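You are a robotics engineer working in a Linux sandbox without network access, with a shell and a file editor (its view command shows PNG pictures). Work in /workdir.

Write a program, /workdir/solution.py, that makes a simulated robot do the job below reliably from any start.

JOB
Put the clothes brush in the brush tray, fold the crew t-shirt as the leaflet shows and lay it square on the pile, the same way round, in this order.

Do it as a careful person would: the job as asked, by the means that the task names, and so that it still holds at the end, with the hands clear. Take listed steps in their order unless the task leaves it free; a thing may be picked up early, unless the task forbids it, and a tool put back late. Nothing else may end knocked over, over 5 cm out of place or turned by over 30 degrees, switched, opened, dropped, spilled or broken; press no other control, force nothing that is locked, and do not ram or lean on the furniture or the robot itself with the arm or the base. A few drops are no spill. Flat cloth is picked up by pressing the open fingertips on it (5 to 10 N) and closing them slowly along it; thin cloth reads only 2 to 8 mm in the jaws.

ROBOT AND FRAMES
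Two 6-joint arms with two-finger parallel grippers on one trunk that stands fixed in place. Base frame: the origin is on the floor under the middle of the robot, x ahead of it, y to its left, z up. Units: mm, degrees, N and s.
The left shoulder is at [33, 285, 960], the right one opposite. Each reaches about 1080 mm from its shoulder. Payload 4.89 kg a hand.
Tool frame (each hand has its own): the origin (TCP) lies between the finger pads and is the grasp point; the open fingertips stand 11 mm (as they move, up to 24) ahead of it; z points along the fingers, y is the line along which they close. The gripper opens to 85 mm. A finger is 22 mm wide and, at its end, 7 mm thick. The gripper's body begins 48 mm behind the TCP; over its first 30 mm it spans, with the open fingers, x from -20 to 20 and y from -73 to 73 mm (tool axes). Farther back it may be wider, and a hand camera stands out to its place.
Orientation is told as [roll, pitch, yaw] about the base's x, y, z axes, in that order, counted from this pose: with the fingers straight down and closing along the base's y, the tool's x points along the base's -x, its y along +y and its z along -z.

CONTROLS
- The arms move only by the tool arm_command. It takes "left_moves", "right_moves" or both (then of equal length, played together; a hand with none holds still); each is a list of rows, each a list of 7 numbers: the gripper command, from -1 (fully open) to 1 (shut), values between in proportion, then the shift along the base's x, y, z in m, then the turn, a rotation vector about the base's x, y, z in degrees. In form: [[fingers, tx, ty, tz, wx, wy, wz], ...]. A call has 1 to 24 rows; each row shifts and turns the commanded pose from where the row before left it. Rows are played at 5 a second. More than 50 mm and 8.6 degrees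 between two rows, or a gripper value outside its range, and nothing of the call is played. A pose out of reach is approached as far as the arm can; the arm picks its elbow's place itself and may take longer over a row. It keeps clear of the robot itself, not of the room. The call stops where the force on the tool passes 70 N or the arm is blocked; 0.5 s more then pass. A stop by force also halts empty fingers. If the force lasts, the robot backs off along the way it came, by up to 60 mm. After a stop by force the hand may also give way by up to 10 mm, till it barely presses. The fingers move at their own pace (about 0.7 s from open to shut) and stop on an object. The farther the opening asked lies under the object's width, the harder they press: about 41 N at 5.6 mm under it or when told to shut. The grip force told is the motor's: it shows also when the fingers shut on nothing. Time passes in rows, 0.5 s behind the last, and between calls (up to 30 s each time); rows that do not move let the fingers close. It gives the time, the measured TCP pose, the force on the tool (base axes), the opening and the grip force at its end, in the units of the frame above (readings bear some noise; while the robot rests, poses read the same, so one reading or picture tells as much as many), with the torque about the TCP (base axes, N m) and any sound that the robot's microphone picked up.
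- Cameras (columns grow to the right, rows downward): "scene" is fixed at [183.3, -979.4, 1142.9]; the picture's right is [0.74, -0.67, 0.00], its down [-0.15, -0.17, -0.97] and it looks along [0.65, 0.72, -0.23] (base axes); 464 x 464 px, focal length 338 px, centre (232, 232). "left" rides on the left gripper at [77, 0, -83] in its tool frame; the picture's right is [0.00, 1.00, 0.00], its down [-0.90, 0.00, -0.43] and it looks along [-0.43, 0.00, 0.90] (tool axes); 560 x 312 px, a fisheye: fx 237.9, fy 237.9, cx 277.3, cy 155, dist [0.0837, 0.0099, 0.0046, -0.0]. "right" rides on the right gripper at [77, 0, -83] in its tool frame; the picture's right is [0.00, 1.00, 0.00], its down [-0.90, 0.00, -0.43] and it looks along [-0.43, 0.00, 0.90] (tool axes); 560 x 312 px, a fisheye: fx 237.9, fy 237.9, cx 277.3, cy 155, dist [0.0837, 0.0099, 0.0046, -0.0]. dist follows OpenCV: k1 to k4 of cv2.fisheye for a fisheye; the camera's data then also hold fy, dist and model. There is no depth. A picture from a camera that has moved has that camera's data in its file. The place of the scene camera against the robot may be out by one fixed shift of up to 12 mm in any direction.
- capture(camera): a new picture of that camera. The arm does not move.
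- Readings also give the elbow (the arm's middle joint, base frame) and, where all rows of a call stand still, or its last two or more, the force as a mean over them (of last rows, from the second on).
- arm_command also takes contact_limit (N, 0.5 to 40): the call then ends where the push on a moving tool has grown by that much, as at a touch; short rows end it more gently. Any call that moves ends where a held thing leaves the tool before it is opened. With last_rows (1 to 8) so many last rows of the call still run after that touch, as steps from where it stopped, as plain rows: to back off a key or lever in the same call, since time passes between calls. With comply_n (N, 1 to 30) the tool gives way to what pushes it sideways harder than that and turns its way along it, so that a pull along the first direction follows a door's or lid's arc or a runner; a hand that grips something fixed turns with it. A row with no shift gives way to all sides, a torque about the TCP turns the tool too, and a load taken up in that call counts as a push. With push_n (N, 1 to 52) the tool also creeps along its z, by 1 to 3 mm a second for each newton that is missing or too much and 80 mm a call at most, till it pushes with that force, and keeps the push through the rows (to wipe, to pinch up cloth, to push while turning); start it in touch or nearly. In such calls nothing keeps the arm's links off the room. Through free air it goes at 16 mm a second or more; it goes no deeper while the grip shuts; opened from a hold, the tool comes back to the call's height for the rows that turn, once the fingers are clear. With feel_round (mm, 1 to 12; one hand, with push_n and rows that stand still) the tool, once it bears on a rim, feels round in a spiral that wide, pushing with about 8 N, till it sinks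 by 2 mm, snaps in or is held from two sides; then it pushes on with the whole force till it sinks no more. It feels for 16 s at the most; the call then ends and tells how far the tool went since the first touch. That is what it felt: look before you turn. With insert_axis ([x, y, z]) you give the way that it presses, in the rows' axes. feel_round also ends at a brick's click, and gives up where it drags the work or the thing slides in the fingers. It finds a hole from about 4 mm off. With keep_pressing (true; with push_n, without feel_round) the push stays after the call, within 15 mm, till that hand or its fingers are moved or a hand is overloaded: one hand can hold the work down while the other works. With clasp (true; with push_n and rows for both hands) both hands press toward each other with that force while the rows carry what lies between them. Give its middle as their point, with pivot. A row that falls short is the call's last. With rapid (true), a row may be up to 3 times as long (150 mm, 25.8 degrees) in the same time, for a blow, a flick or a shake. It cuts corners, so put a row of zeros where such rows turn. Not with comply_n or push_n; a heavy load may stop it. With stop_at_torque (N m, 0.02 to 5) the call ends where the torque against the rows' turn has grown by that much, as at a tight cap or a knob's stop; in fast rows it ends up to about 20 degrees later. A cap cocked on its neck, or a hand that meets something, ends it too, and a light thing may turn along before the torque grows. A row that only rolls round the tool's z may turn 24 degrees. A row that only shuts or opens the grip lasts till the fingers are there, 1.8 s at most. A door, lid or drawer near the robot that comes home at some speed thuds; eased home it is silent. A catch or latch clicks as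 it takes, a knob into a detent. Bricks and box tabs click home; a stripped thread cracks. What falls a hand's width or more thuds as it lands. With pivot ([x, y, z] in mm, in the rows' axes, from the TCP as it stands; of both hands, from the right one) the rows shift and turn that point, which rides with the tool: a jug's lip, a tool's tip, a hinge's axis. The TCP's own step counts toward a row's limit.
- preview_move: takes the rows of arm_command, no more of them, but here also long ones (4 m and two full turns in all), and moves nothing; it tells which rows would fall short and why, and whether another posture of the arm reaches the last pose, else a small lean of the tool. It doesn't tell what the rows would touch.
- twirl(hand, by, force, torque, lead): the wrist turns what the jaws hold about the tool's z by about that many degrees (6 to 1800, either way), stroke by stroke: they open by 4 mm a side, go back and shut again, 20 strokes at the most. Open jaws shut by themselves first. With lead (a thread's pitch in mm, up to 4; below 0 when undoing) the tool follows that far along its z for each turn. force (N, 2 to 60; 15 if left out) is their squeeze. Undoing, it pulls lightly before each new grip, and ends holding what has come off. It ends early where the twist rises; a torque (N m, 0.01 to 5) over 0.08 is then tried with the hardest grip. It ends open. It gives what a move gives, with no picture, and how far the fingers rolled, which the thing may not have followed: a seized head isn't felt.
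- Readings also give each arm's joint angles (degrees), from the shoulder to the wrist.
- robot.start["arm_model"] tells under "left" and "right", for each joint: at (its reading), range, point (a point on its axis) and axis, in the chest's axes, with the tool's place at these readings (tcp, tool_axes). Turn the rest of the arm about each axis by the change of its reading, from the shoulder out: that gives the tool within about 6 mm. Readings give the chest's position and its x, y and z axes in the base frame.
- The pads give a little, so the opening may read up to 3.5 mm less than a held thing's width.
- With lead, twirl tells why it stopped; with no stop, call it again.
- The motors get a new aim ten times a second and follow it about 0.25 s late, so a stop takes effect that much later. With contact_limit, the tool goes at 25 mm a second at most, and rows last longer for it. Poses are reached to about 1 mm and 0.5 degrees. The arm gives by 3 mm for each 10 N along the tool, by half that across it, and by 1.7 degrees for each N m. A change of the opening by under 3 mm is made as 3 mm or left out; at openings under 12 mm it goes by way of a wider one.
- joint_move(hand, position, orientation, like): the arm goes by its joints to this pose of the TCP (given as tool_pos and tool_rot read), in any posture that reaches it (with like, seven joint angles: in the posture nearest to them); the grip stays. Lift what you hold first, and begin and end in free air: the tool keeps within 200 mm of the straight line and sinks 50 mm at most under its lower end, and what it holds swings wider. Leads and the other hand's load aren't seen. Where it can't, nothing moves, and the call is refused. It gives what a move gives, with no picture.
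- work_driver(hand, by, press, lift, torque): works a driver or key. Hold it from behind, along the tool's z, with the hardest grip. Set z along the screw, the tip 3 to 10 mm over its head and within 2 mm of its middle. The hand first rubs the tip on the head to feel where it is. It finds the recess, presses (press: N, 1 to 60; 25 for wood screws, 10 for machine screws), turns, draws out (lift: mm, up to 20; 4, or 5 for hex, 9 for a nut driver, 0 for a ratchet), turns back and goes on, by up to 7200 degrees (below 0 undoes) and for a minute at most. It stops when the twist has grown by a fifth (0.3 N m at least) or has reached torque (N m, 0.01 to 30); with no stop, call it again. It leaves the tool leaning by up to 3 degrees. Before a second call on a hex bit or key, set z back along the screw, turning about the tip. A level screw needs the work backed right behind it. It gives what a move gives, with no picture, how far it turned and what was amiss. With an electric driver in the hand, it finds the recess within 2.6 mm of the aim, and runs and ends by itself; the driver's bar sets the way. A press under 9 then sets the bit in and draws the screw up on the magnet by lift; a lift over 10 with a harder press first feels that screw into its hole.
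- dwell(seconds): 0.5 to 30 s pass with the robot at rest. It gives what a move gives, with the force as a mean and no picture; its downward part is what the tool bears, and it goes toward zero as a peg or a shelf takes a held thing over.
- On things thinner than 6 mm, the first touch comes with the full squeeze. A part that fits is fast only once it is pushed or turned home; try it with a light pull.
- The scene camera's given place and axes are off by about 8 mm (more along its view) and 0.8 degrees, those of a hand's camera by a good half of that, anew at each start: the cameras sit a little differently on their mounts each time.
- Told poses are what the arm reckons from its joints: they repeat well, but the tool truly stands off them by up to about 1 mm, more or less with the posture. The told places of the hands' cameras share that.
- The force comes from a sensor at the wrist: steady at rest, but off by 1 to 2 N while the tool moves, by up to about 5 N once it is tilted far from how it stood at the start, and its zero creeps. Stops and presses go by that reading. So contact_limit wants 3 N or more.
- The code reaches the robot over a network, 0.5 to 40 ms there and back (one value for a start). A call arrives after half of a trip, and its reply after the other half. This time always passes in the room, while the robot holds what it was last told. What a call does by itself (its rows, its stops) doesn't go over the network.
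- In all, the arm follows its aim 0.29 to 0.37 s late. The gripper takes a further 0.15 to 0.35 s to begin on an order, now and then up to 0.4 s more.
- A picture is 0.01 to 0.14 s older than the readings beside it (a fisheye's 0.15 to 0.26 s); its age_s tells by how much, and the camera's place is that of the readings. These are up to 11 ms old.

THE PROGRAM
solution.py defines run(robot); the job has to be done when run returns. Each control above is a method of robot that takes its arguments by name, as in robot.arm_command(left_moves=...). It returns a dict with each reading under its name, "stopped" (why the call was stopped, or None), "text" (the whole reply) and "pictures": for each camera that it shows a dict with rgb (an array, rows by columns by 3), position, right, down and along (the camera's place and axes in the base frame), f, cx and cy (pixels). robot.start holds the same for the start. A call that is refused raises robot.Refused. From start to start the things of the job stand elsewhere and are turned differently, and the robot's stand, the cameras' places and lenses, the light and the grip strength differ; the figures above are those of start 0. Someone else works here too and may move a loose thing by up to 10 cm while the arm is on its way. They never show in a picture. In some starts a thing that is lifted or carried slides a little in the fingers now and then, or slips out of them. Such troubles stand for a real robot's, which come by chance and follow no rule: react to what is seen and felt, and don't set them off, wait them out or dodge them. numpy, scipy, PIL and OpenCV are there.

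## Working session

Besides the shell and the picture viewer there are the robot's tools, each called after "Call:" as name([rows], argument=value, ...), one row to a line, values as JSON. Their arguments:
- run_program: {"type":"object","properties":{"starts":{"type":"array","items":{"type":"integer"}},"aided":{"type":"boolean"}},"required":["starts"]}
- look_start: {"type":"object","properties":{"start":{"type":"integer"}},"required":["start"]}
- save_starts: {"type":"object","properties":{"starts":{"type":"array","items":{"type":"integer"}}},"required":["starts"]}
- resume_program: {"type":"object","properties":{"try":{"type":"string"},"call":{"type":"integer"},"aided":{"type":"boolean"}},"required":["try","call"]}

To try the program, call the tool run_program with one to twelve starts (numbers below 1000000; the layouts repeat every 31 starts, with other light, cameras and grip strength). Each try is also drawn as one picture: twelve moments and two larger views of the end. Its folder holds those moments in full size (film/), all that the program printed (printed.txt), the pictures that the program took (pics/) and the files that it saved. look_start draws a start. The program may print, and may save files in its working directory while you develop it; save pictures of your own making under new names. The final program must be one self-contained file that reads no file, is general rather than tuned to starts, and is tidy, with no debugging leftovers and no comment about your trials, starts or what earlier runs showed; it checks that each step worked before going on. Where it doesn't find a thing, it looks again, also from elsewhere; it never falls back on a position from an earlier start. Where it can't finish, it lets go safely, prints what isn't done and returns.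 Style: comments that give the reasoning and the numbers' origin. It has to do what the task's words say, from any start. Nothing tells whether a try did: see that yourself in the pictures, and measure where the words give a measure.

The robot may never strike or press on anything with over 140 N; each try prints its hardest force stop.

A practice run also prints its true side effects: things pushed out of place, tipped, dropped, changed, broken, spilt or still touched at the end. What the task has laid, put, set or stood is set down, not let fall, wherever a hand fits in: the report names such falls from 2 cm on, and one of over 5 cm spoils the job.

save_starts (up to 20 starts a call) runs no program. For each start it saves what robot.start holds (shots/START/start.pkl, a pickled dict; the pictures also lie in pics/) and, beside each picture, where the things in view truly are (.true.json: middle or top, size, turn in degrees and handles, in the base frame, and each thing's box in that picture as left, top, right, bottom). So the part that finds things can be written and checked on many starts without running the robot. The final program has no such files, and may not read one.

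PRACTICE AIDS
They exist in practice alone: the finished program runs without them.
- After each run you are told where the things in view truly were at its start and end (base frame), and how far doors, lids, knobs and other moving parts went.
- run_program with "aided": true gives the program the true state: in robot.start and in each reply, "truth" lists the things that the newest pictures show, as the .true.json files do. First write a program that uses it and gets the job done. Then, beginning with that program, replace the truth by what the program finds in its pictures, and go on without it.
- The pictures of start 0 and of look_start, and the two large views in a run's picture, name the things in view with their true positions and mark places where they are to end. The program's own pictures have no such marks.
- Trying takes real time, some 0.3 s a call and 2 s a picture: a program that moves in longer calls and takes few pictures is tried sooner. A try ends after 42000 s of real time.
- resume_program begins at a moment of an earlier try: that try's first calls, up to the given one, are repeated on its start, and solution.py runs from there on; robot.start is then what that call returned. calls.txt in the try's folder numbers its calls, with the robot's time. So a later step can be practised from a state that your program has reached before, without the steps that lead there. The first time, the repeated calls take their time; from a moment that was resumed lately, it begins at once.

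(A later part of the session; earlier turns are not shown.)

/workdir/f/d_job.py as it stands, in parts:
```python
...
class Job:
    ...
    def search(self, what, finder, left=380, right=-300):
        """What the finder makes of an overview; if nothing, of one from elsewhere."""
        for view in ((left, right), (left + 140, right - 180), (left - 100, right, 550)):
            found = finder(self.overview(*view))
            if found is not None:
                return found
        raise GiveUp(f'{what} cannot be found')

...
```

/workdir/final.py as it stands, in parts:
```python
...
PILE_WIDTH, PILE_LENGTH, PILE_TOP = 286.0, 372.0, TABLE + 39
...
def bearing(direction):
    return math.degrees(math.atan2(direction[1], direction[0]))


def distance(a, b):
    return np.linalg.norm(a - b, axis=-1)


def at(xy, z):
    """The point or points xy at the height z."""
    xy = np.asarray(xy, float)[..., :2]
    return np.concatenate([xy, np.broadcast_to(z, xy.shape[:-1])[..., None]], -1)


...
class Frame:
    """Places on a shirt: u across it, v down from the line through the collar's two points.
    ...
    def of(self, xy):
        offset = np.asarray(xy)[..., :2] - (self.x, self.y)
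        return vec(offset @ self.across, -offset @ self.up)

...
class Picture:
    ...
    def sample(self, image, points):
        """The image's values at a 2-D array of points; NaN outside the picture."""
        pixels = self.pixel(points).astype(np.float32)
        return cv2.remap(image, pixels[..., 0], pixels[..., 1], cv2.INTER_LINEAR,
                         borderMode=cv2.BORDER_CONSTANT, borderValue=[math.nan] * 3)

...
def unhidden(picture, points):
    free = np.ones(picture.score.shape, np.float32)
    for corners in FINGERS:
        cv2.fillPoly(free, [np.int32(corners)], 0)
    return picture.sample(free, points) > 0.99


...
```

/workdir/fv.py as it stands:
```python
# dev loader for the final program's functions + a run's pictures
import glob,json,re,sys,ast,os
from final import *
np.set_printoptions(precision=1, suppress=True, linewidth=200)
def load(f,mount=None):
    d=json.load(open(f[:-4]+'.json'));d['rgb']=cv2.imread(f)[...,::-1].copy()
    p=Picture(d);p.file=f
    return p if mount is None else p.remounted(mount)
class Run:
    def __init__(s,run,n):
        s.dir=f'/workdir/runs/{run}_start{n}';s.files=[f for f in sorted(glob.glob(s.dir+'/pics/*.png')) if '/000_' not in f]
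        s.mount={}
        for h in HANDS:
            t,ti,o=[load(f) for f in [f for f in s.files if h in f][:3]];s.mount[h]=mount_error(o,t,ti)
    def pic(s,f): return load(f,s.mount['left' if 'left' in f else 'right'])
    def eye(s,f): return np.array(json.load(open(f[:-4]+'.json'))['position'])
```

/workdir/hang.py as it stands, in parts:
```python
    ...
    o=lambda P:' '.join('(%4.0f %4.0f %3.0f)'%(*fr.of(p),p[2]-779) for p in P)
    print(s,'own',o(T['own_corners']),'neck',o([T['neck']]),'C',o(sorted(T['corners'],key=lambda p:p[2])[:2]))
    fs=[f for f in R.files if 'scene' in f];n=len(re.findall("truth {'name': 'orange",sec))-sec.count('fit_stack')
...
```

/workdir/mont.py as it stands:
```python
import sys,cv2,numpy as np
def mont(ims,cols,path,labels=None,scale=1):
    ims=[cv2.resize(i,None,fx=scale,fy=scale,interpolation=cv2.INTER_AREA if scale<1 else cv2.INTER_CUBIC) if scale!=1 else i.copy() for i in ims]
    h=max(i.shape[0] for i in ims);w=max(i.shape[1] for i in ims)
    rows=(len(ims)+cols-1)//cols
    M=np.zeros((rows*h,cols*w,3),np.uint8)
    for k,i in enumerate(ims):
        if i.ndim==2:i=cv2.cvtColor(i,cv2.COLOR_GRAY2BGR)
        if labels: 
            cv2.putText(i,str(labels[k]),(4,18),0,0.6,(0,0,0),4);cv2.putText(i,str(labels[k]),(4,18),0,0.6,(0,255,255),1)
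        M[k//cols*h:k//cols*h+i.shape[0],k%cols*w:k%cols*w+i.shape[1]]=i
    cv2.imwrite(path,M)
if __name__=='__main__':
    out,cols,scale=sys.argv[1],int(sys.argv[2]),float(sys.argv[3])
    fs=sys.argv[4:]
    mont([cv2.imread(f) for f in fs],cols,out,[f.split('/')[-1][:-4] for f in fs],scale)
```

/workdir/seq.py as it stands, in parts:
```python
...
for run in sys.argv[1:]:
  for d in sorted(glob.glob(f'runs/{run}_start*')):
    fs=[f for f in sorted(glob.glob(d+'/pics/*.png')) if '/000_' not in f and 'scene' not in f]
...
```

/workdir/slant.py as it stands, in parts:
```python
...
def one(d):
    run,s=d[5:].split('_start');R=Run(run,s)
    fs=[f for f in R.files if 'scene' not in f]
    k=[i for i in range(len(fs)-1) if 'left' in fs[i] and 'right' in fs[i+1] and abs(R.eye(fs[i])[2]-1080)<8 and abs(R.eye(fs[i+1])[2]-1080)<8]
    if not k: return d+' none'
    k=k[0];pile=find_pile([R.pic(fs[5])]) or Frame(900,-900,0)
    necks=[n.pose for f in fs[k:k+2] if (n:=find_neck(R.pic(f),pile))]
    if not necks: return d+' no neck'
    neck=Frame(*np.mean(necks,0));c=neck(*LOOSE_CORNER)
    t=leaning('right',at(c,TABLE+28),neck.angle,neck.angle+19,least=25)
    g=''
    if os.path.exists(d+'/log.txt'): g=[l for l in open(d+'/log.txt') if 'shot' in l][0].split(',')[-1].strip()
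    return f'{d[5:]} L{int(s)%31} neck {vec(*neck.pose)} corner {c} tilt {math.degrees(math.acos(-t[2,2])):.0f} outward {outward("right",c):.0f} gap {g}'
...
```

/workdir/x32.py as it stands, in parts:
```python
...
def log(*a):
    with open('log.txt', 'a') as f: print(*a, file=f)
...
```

View /workdir/v/sp.png

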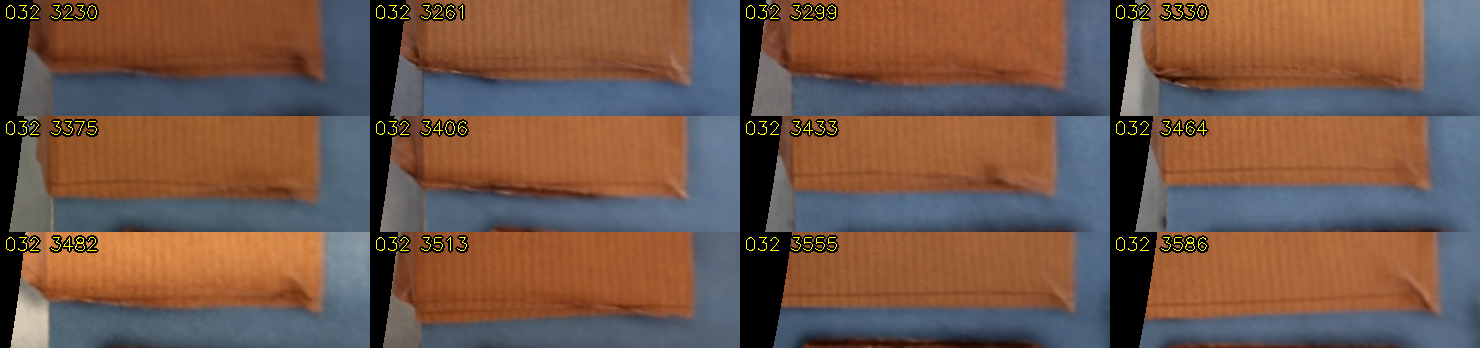

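View /workdir/v/b.png

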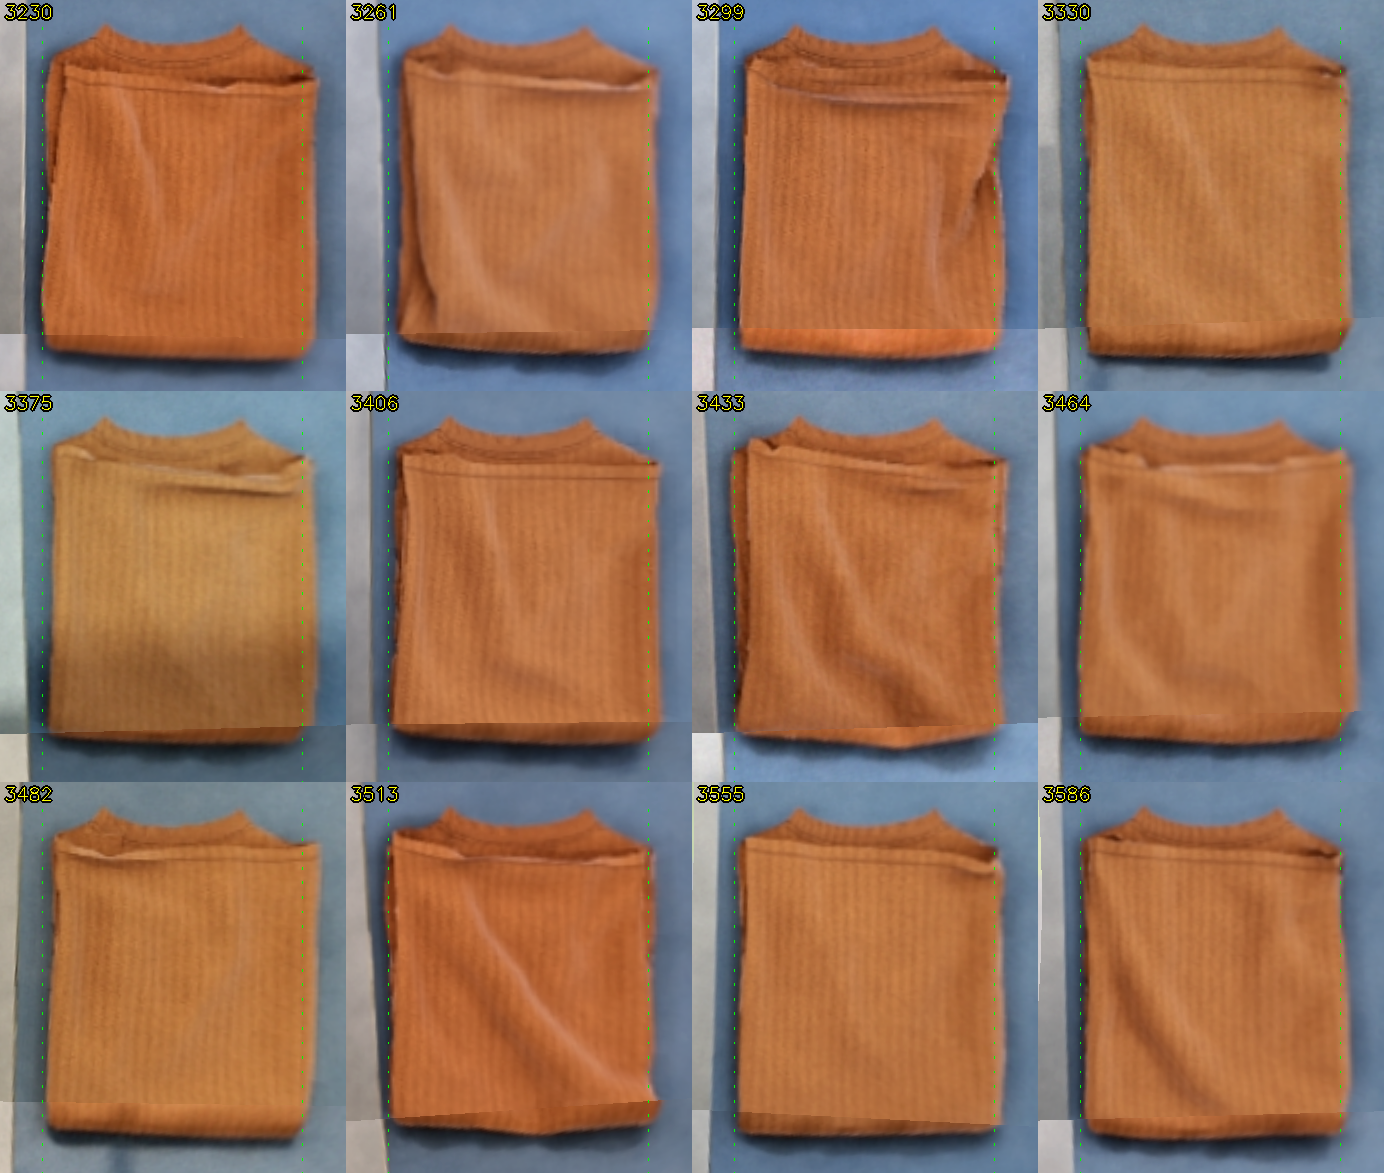

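View /workdir/v/e.png

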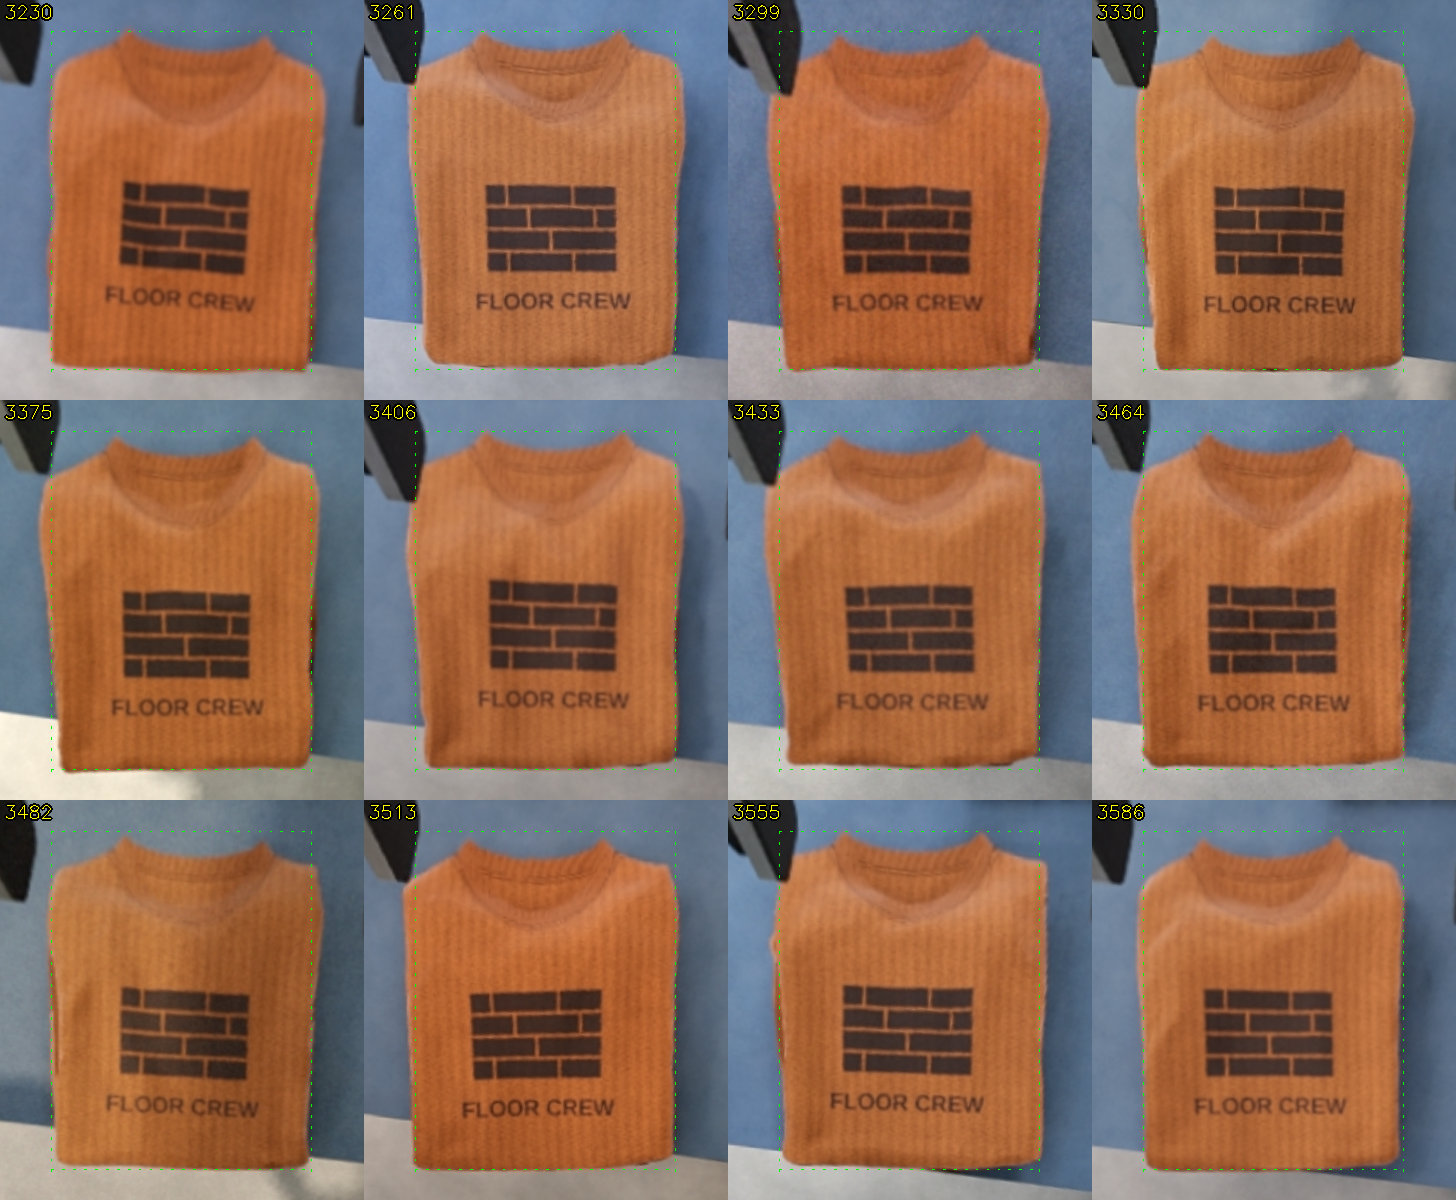

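```bash
cd /workdir; cat > hm.py <<'E'
# hm.py RUN starts : stereo height maps of the laid shirt before and after patting
from fv import *
from mont import mont
from multiprocessing import Pool
MM=1.5
def hmap(pics,pile):
    u,v=np.meshgrid(np.arange(-175,175,MM),np.arange(-25,390,MM));xy=pile(u,v)
    zs=np.arange(-6,52,1.5);cost=[];imgs=[]
    for p in pics:
        g=np.log(p.data['rgb'][...,0].astype(np.float32)+20);imgs.append(cv2.GaussianBlur(g,(0,0),.6)-cv2.GaussianBlur(g,(0,0),4))
    for z in zs:
        P=at(xy,PILE_TOP+z);V=[];M=[]
        for p,g in zip(pics,imgs):
            m=unhidden(p,P);V.append(np.nan_to_num(p.sample(g,P))*m);M.append(np.float32(m))
        B=lambda a:cv2.GaussianBlur(a,(0,0),6);num=0;den=1e-3
        E=[B(a*a) for a in V]
        for i in range(len(V)):
            for j in range(i):
                w=(B(M[i]*M[j])>.95);num=num+w*B(V[i]*V[j])/np.sqrt(E[i]*E[j]+1e-10);den=den+w
        cost.append(num/den)
    cost=np.array(cost);h=zs[cost.argmax(0)];h=cv2.medianBlur(np.float32(h),5)
    P=at(xy,PILE_TOP+15);cloth=np.nanmedian([np.where(unhidden(p,P),p.sample(p.score,P),np.nan) for p in pics],0)>.45
    cloth=cv2.morphologyEx(np.uint8(cloth),cv2.MORPH_CLOSE,np.ones((41,41)));cloth=cv2.erode(cloth,np.ones((7,7)))>0
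    return h,cloth,cost.max(0)
def one(s):
    R=Run(sys.argv[1],s);L=open(R.dir+'/log.txt').read()
    pile=Frame(*[float(x) for x in re.findall(r'-?\d+\.?\d*',re.search(r'stereo laid \S+ (.*)',L)[1].replace('float64',''))])
    fs=[f for f in R.files if 'right' in f][-15:];out=[]
    for grp in (fs[:6],fs[-6:]):
        h,m,c=hmap([R.pic(f) for f in grp],pile)
        im=cv2.applyColorMap(np.uint8(np.clip(h/45*255,0,255)),cv2.COLORMAP_TURBO);im[~m]=0
        out.append((im,np.percentile(h[m],[5,25,50,75,95,99])))
    return out
if __name__=='__main__':
    with Pool(2) as p: res=p.map(one,sys.argv[2:])
    ims=[];labs=[]
    for s,r in zip(sys.argv[2:],res):
        print(s,r[0][1],r[1][1]);ims+=[r[0][0],r[1][0]];labs+=[s,'patted']
    mont(ims,6,'v/a.png',labs)
E
timeout 570 python3 -W ignore hm.py 032 3230 3261 3299 3330 3375 3406 3433 3464 3482 3513 3555 3586
```

```text
3230 [ 3.  15.  22.5 27.  33.  37.5] [ 1.5 12.  18.  22.5 28.5 34.5]
3261 [ 7.5 21.  27.  30.  33.  34.5] [ 6.  18.  22.5 25.5 30.  33. ]
3299 [ 4.5 18.  22.5 28.5 36.  40.5] [ 4.5 16.5 22.5 27.  34.5 37.5]
3330 [ 3.  19.5 25.5 30.  36.  39. ] [ 4.5 18.  22.5 27.  33.  36. ]
3375 [ 4.5 19.5 25.5 28.5 33.  39. ] [ 4.5 16.5 21.  24.  31.5 40.5]
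3406 [ 6.  18.  24.  30.  37.5 43.5] [ 4.5 16.5 21.  25.5 34.5 40.5]
3433 [ 4.5 18.  24.  28.5 33.  36. ] [ 4.5 18.  24.  27.  31.5 33. ]
3464 [ 4.5 18.  25.5 30.  36.  39. ] [ 4.5 15.  22.5 27.  31.5 36. ]
3482 [ 3.  19.5 24.  28.5 33.  45. ] [ 3.  16.5 21.  24.  30.  33. ]
3513 [ 7.5 19.5 24.  28.5 37.5 42. ] [ 7.5 19.5 24.  27.  34.5 37.5]
3555 [ 4.5 19.5 24.  28.5 34.5 37.5] [ 6.  15.  21.  25.5 28.5 31.5]
3586 [-3.  18.  22.5 28.5 34.5 39. ] [ 1.5 15.  19.5 24.  28.5 33. ]
```

View /workdir/v/a.png

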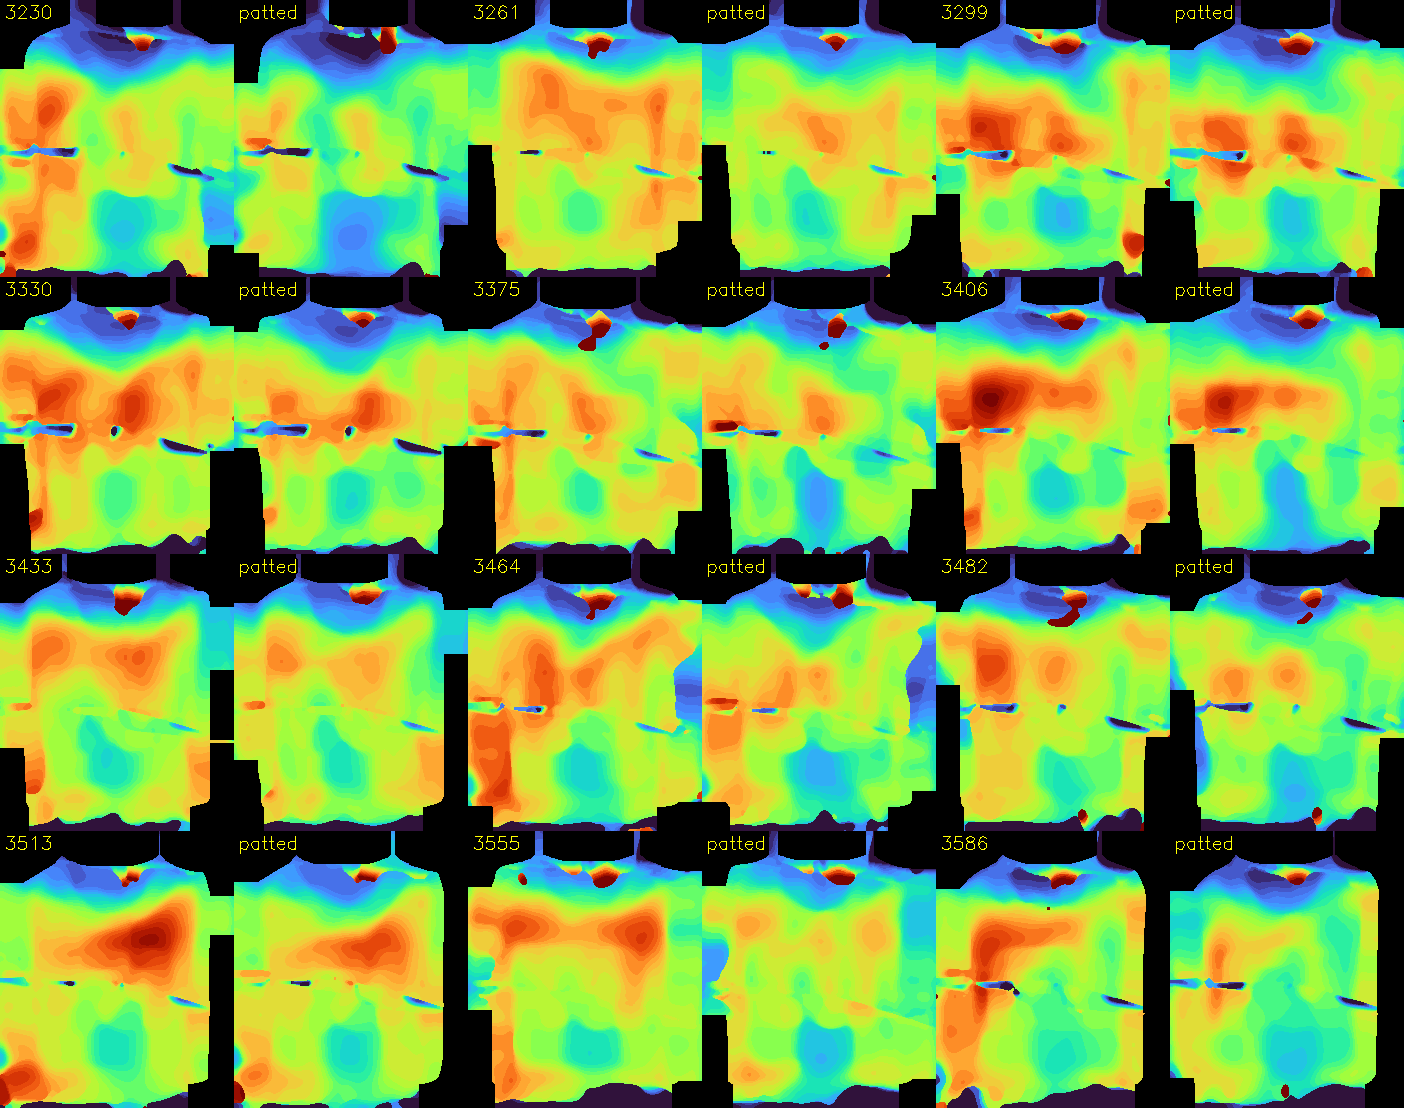

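```bash
cd /workdir; cat > own.py <<'E'
from fv import *
for run in sys.argv[1:]:
  for d in sorted(glob.glob(f'runs/{run}_start*')):
    T=[ast.literal_eval(l[l.index('{'):]) for l in open(d+'/log.txt') if l.strip().startswith('truth {') and 'orange' in l]
    def rel(t):
        c=np.array(t['corners'])[:,:2];n=np.array(t['neck'])[:2];o=np.argsort(distance(c,n));m=c[o[2:]].mean(0)
        fr=Frame(*n,bearing(n-m));fr=Frame(*fr(0,-20),fr.angle)
        return np.r_[fr.of(np.array(t['own_corners'])).T.ravel(),fr.of(m)[1]].round().astype(int)
    tab=[t for t in T if t['top_z']<800 and t['centre'][2]<760][-1];laid=[t for t in T if 785<t['centre'][2]<800 and t['top_z']<835][0]
    print(d[5:],'table',rel(tab),'laid',rel(laid),'top',laid['top_z']-779)
E
python3 own.py 032 031 026 2>&1 | tail -40
```

```text
032_start3230 table [ 54  57 -91  71  46 139 -40 131 356] laid [-66 111 100  91 -23 167   4 119 377] top 40.0
032_start3261 table [ 60  56 -89  61  65 144 -41 127 352] laid [-65  75  65  88 -47 138  22 115 365] top 34.0
032_start3299 table [ 55  59 -68  46  44 152 -52 125 355] laid [-86  87  79  65 -15 146  13 109 370] top 41.0
032_start3330 table [  64   46 -110   86   68  137  -44  124  353] laid [-103   79   81   73  -10  139   -9  121  369] top 39.0
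032_start3375 table [ 62  54 -88  69  31 133 -46 126 351] laid [-93  85  77  73 -11 131  12 113 371] top 38.0
032_start3406 table [ 71  55 -81  66  51 136 -44 128 353] laid [-91 103  68  60 -22 151 -31 101 371] top 44.0
032_start3433 table [  62   54 -113   65   48  130  -42  123  349] laid [-88  66  71  72 -43 139  21 116 363] top 37.0
032_start3464 table [  78   58 -103   67   30  139  -41  122  354] laid [-82  84  98  58 -10 143 -11 113 364] top 42.0
032_start3482 table [ 70  51 -54  28  47 148 -53 132 354] laid [-91  82  86  46 -23 152   2 105 362] top 39.0
032_start3513 table [  45   54 -110   61   46  139  -53  125  345] laid [-54  71  88  52  10 123   7 109 357] top 41.0
032_start3555 table [  50   53 -111   73   62  144  -46  132  352] laid [-75  78  64  87 -24 150  12 112 361] top 39.0
032_start3586 table [ 52  52 -86  44  62 141 -65 132 356] laid [-61  83  77  47 -37 147  17 109 364] top 40.0
031_start3015 table [ 40  96 -68 103  73 144 -40 123 357] laid [-116   81   71   87  -18  144   13  114  372] top 42.0
031_start3102 table [ 42  57 -73  26  74 157 -55 138 351] laid [-129   71   88   43  -38  155   -3  102  362] top 38.0
031_start3106 table [ 64  59 -26  43  31 118 -44 128 352] laid [-122   95   63   82    6  117   16  116  373] top 42.0
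031_start3109 table [ 56  48 -94  75  76 155 -50 129 353] laid [-132   69   98   95  -11  138   17  116  367] top 43.0
031_start3110 table [ 62 106 -69 110  71 136 -56 124 354] laid [-134  100  136  111   16  126    6  114  366] top 44.0
031_start3113 table [ 55 108 -99 102  80 153 -72 131 357] laid [-86 126  88 122 -27 145  17 108 369] top 46.0
031_start3123 table [ 79  48 -61  26  67 138 -40 137 350] laid [-107   57   78   54  -40  140   36  125  363] top 40.0
031_start3125 table [ 52  49 -72  39  54 143 -65 131 356] laid [-78  68  75  68   1 136  17 111 371] top 39.0
031_start3127 table [ 60  54 -62  37  63 143 -56 125 355] laid [-77  82  88  62 -35 147   2 108 371] top 39.0
031_start3137 table [ 54  54 -81  70  57 130 -59 131 357] laid [-67  94  88  87 -14 141  11 119 375] top 37.0
031_start3144 table [ 45  56 -76  43  33 123 -42 118 353] laid [-106   73  102   71   -6  127   32  121  370] top 38.0
031_start3158 table [ 59  52 -43  44  45 133 -48 126 351] laid [-66  83  78  66 -19 139  11 112 373] top 37.0
026_start1209 table [ 29  75 -74  36  70 166 -40 134 352] laid [-43  83 132  53 -49 155 -13 107 360] top 36.0
Traceback (most recent call last):
  File "/workdir/own.py", line 9, in <module>
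    tab=[t for t in T if t['top_z']<800 and t['centre'][2]<760][-1];laid=[t for t in T if 785<t['centre'][2]<800 and t['top_z']<835][0]
        ~~~~~~~~~~~~~~~~~~~~~~~~~~~~~~~~~~~~~~~~~~~~~~~~~~~~~~~^^^^
IndexError: list index out of range
```

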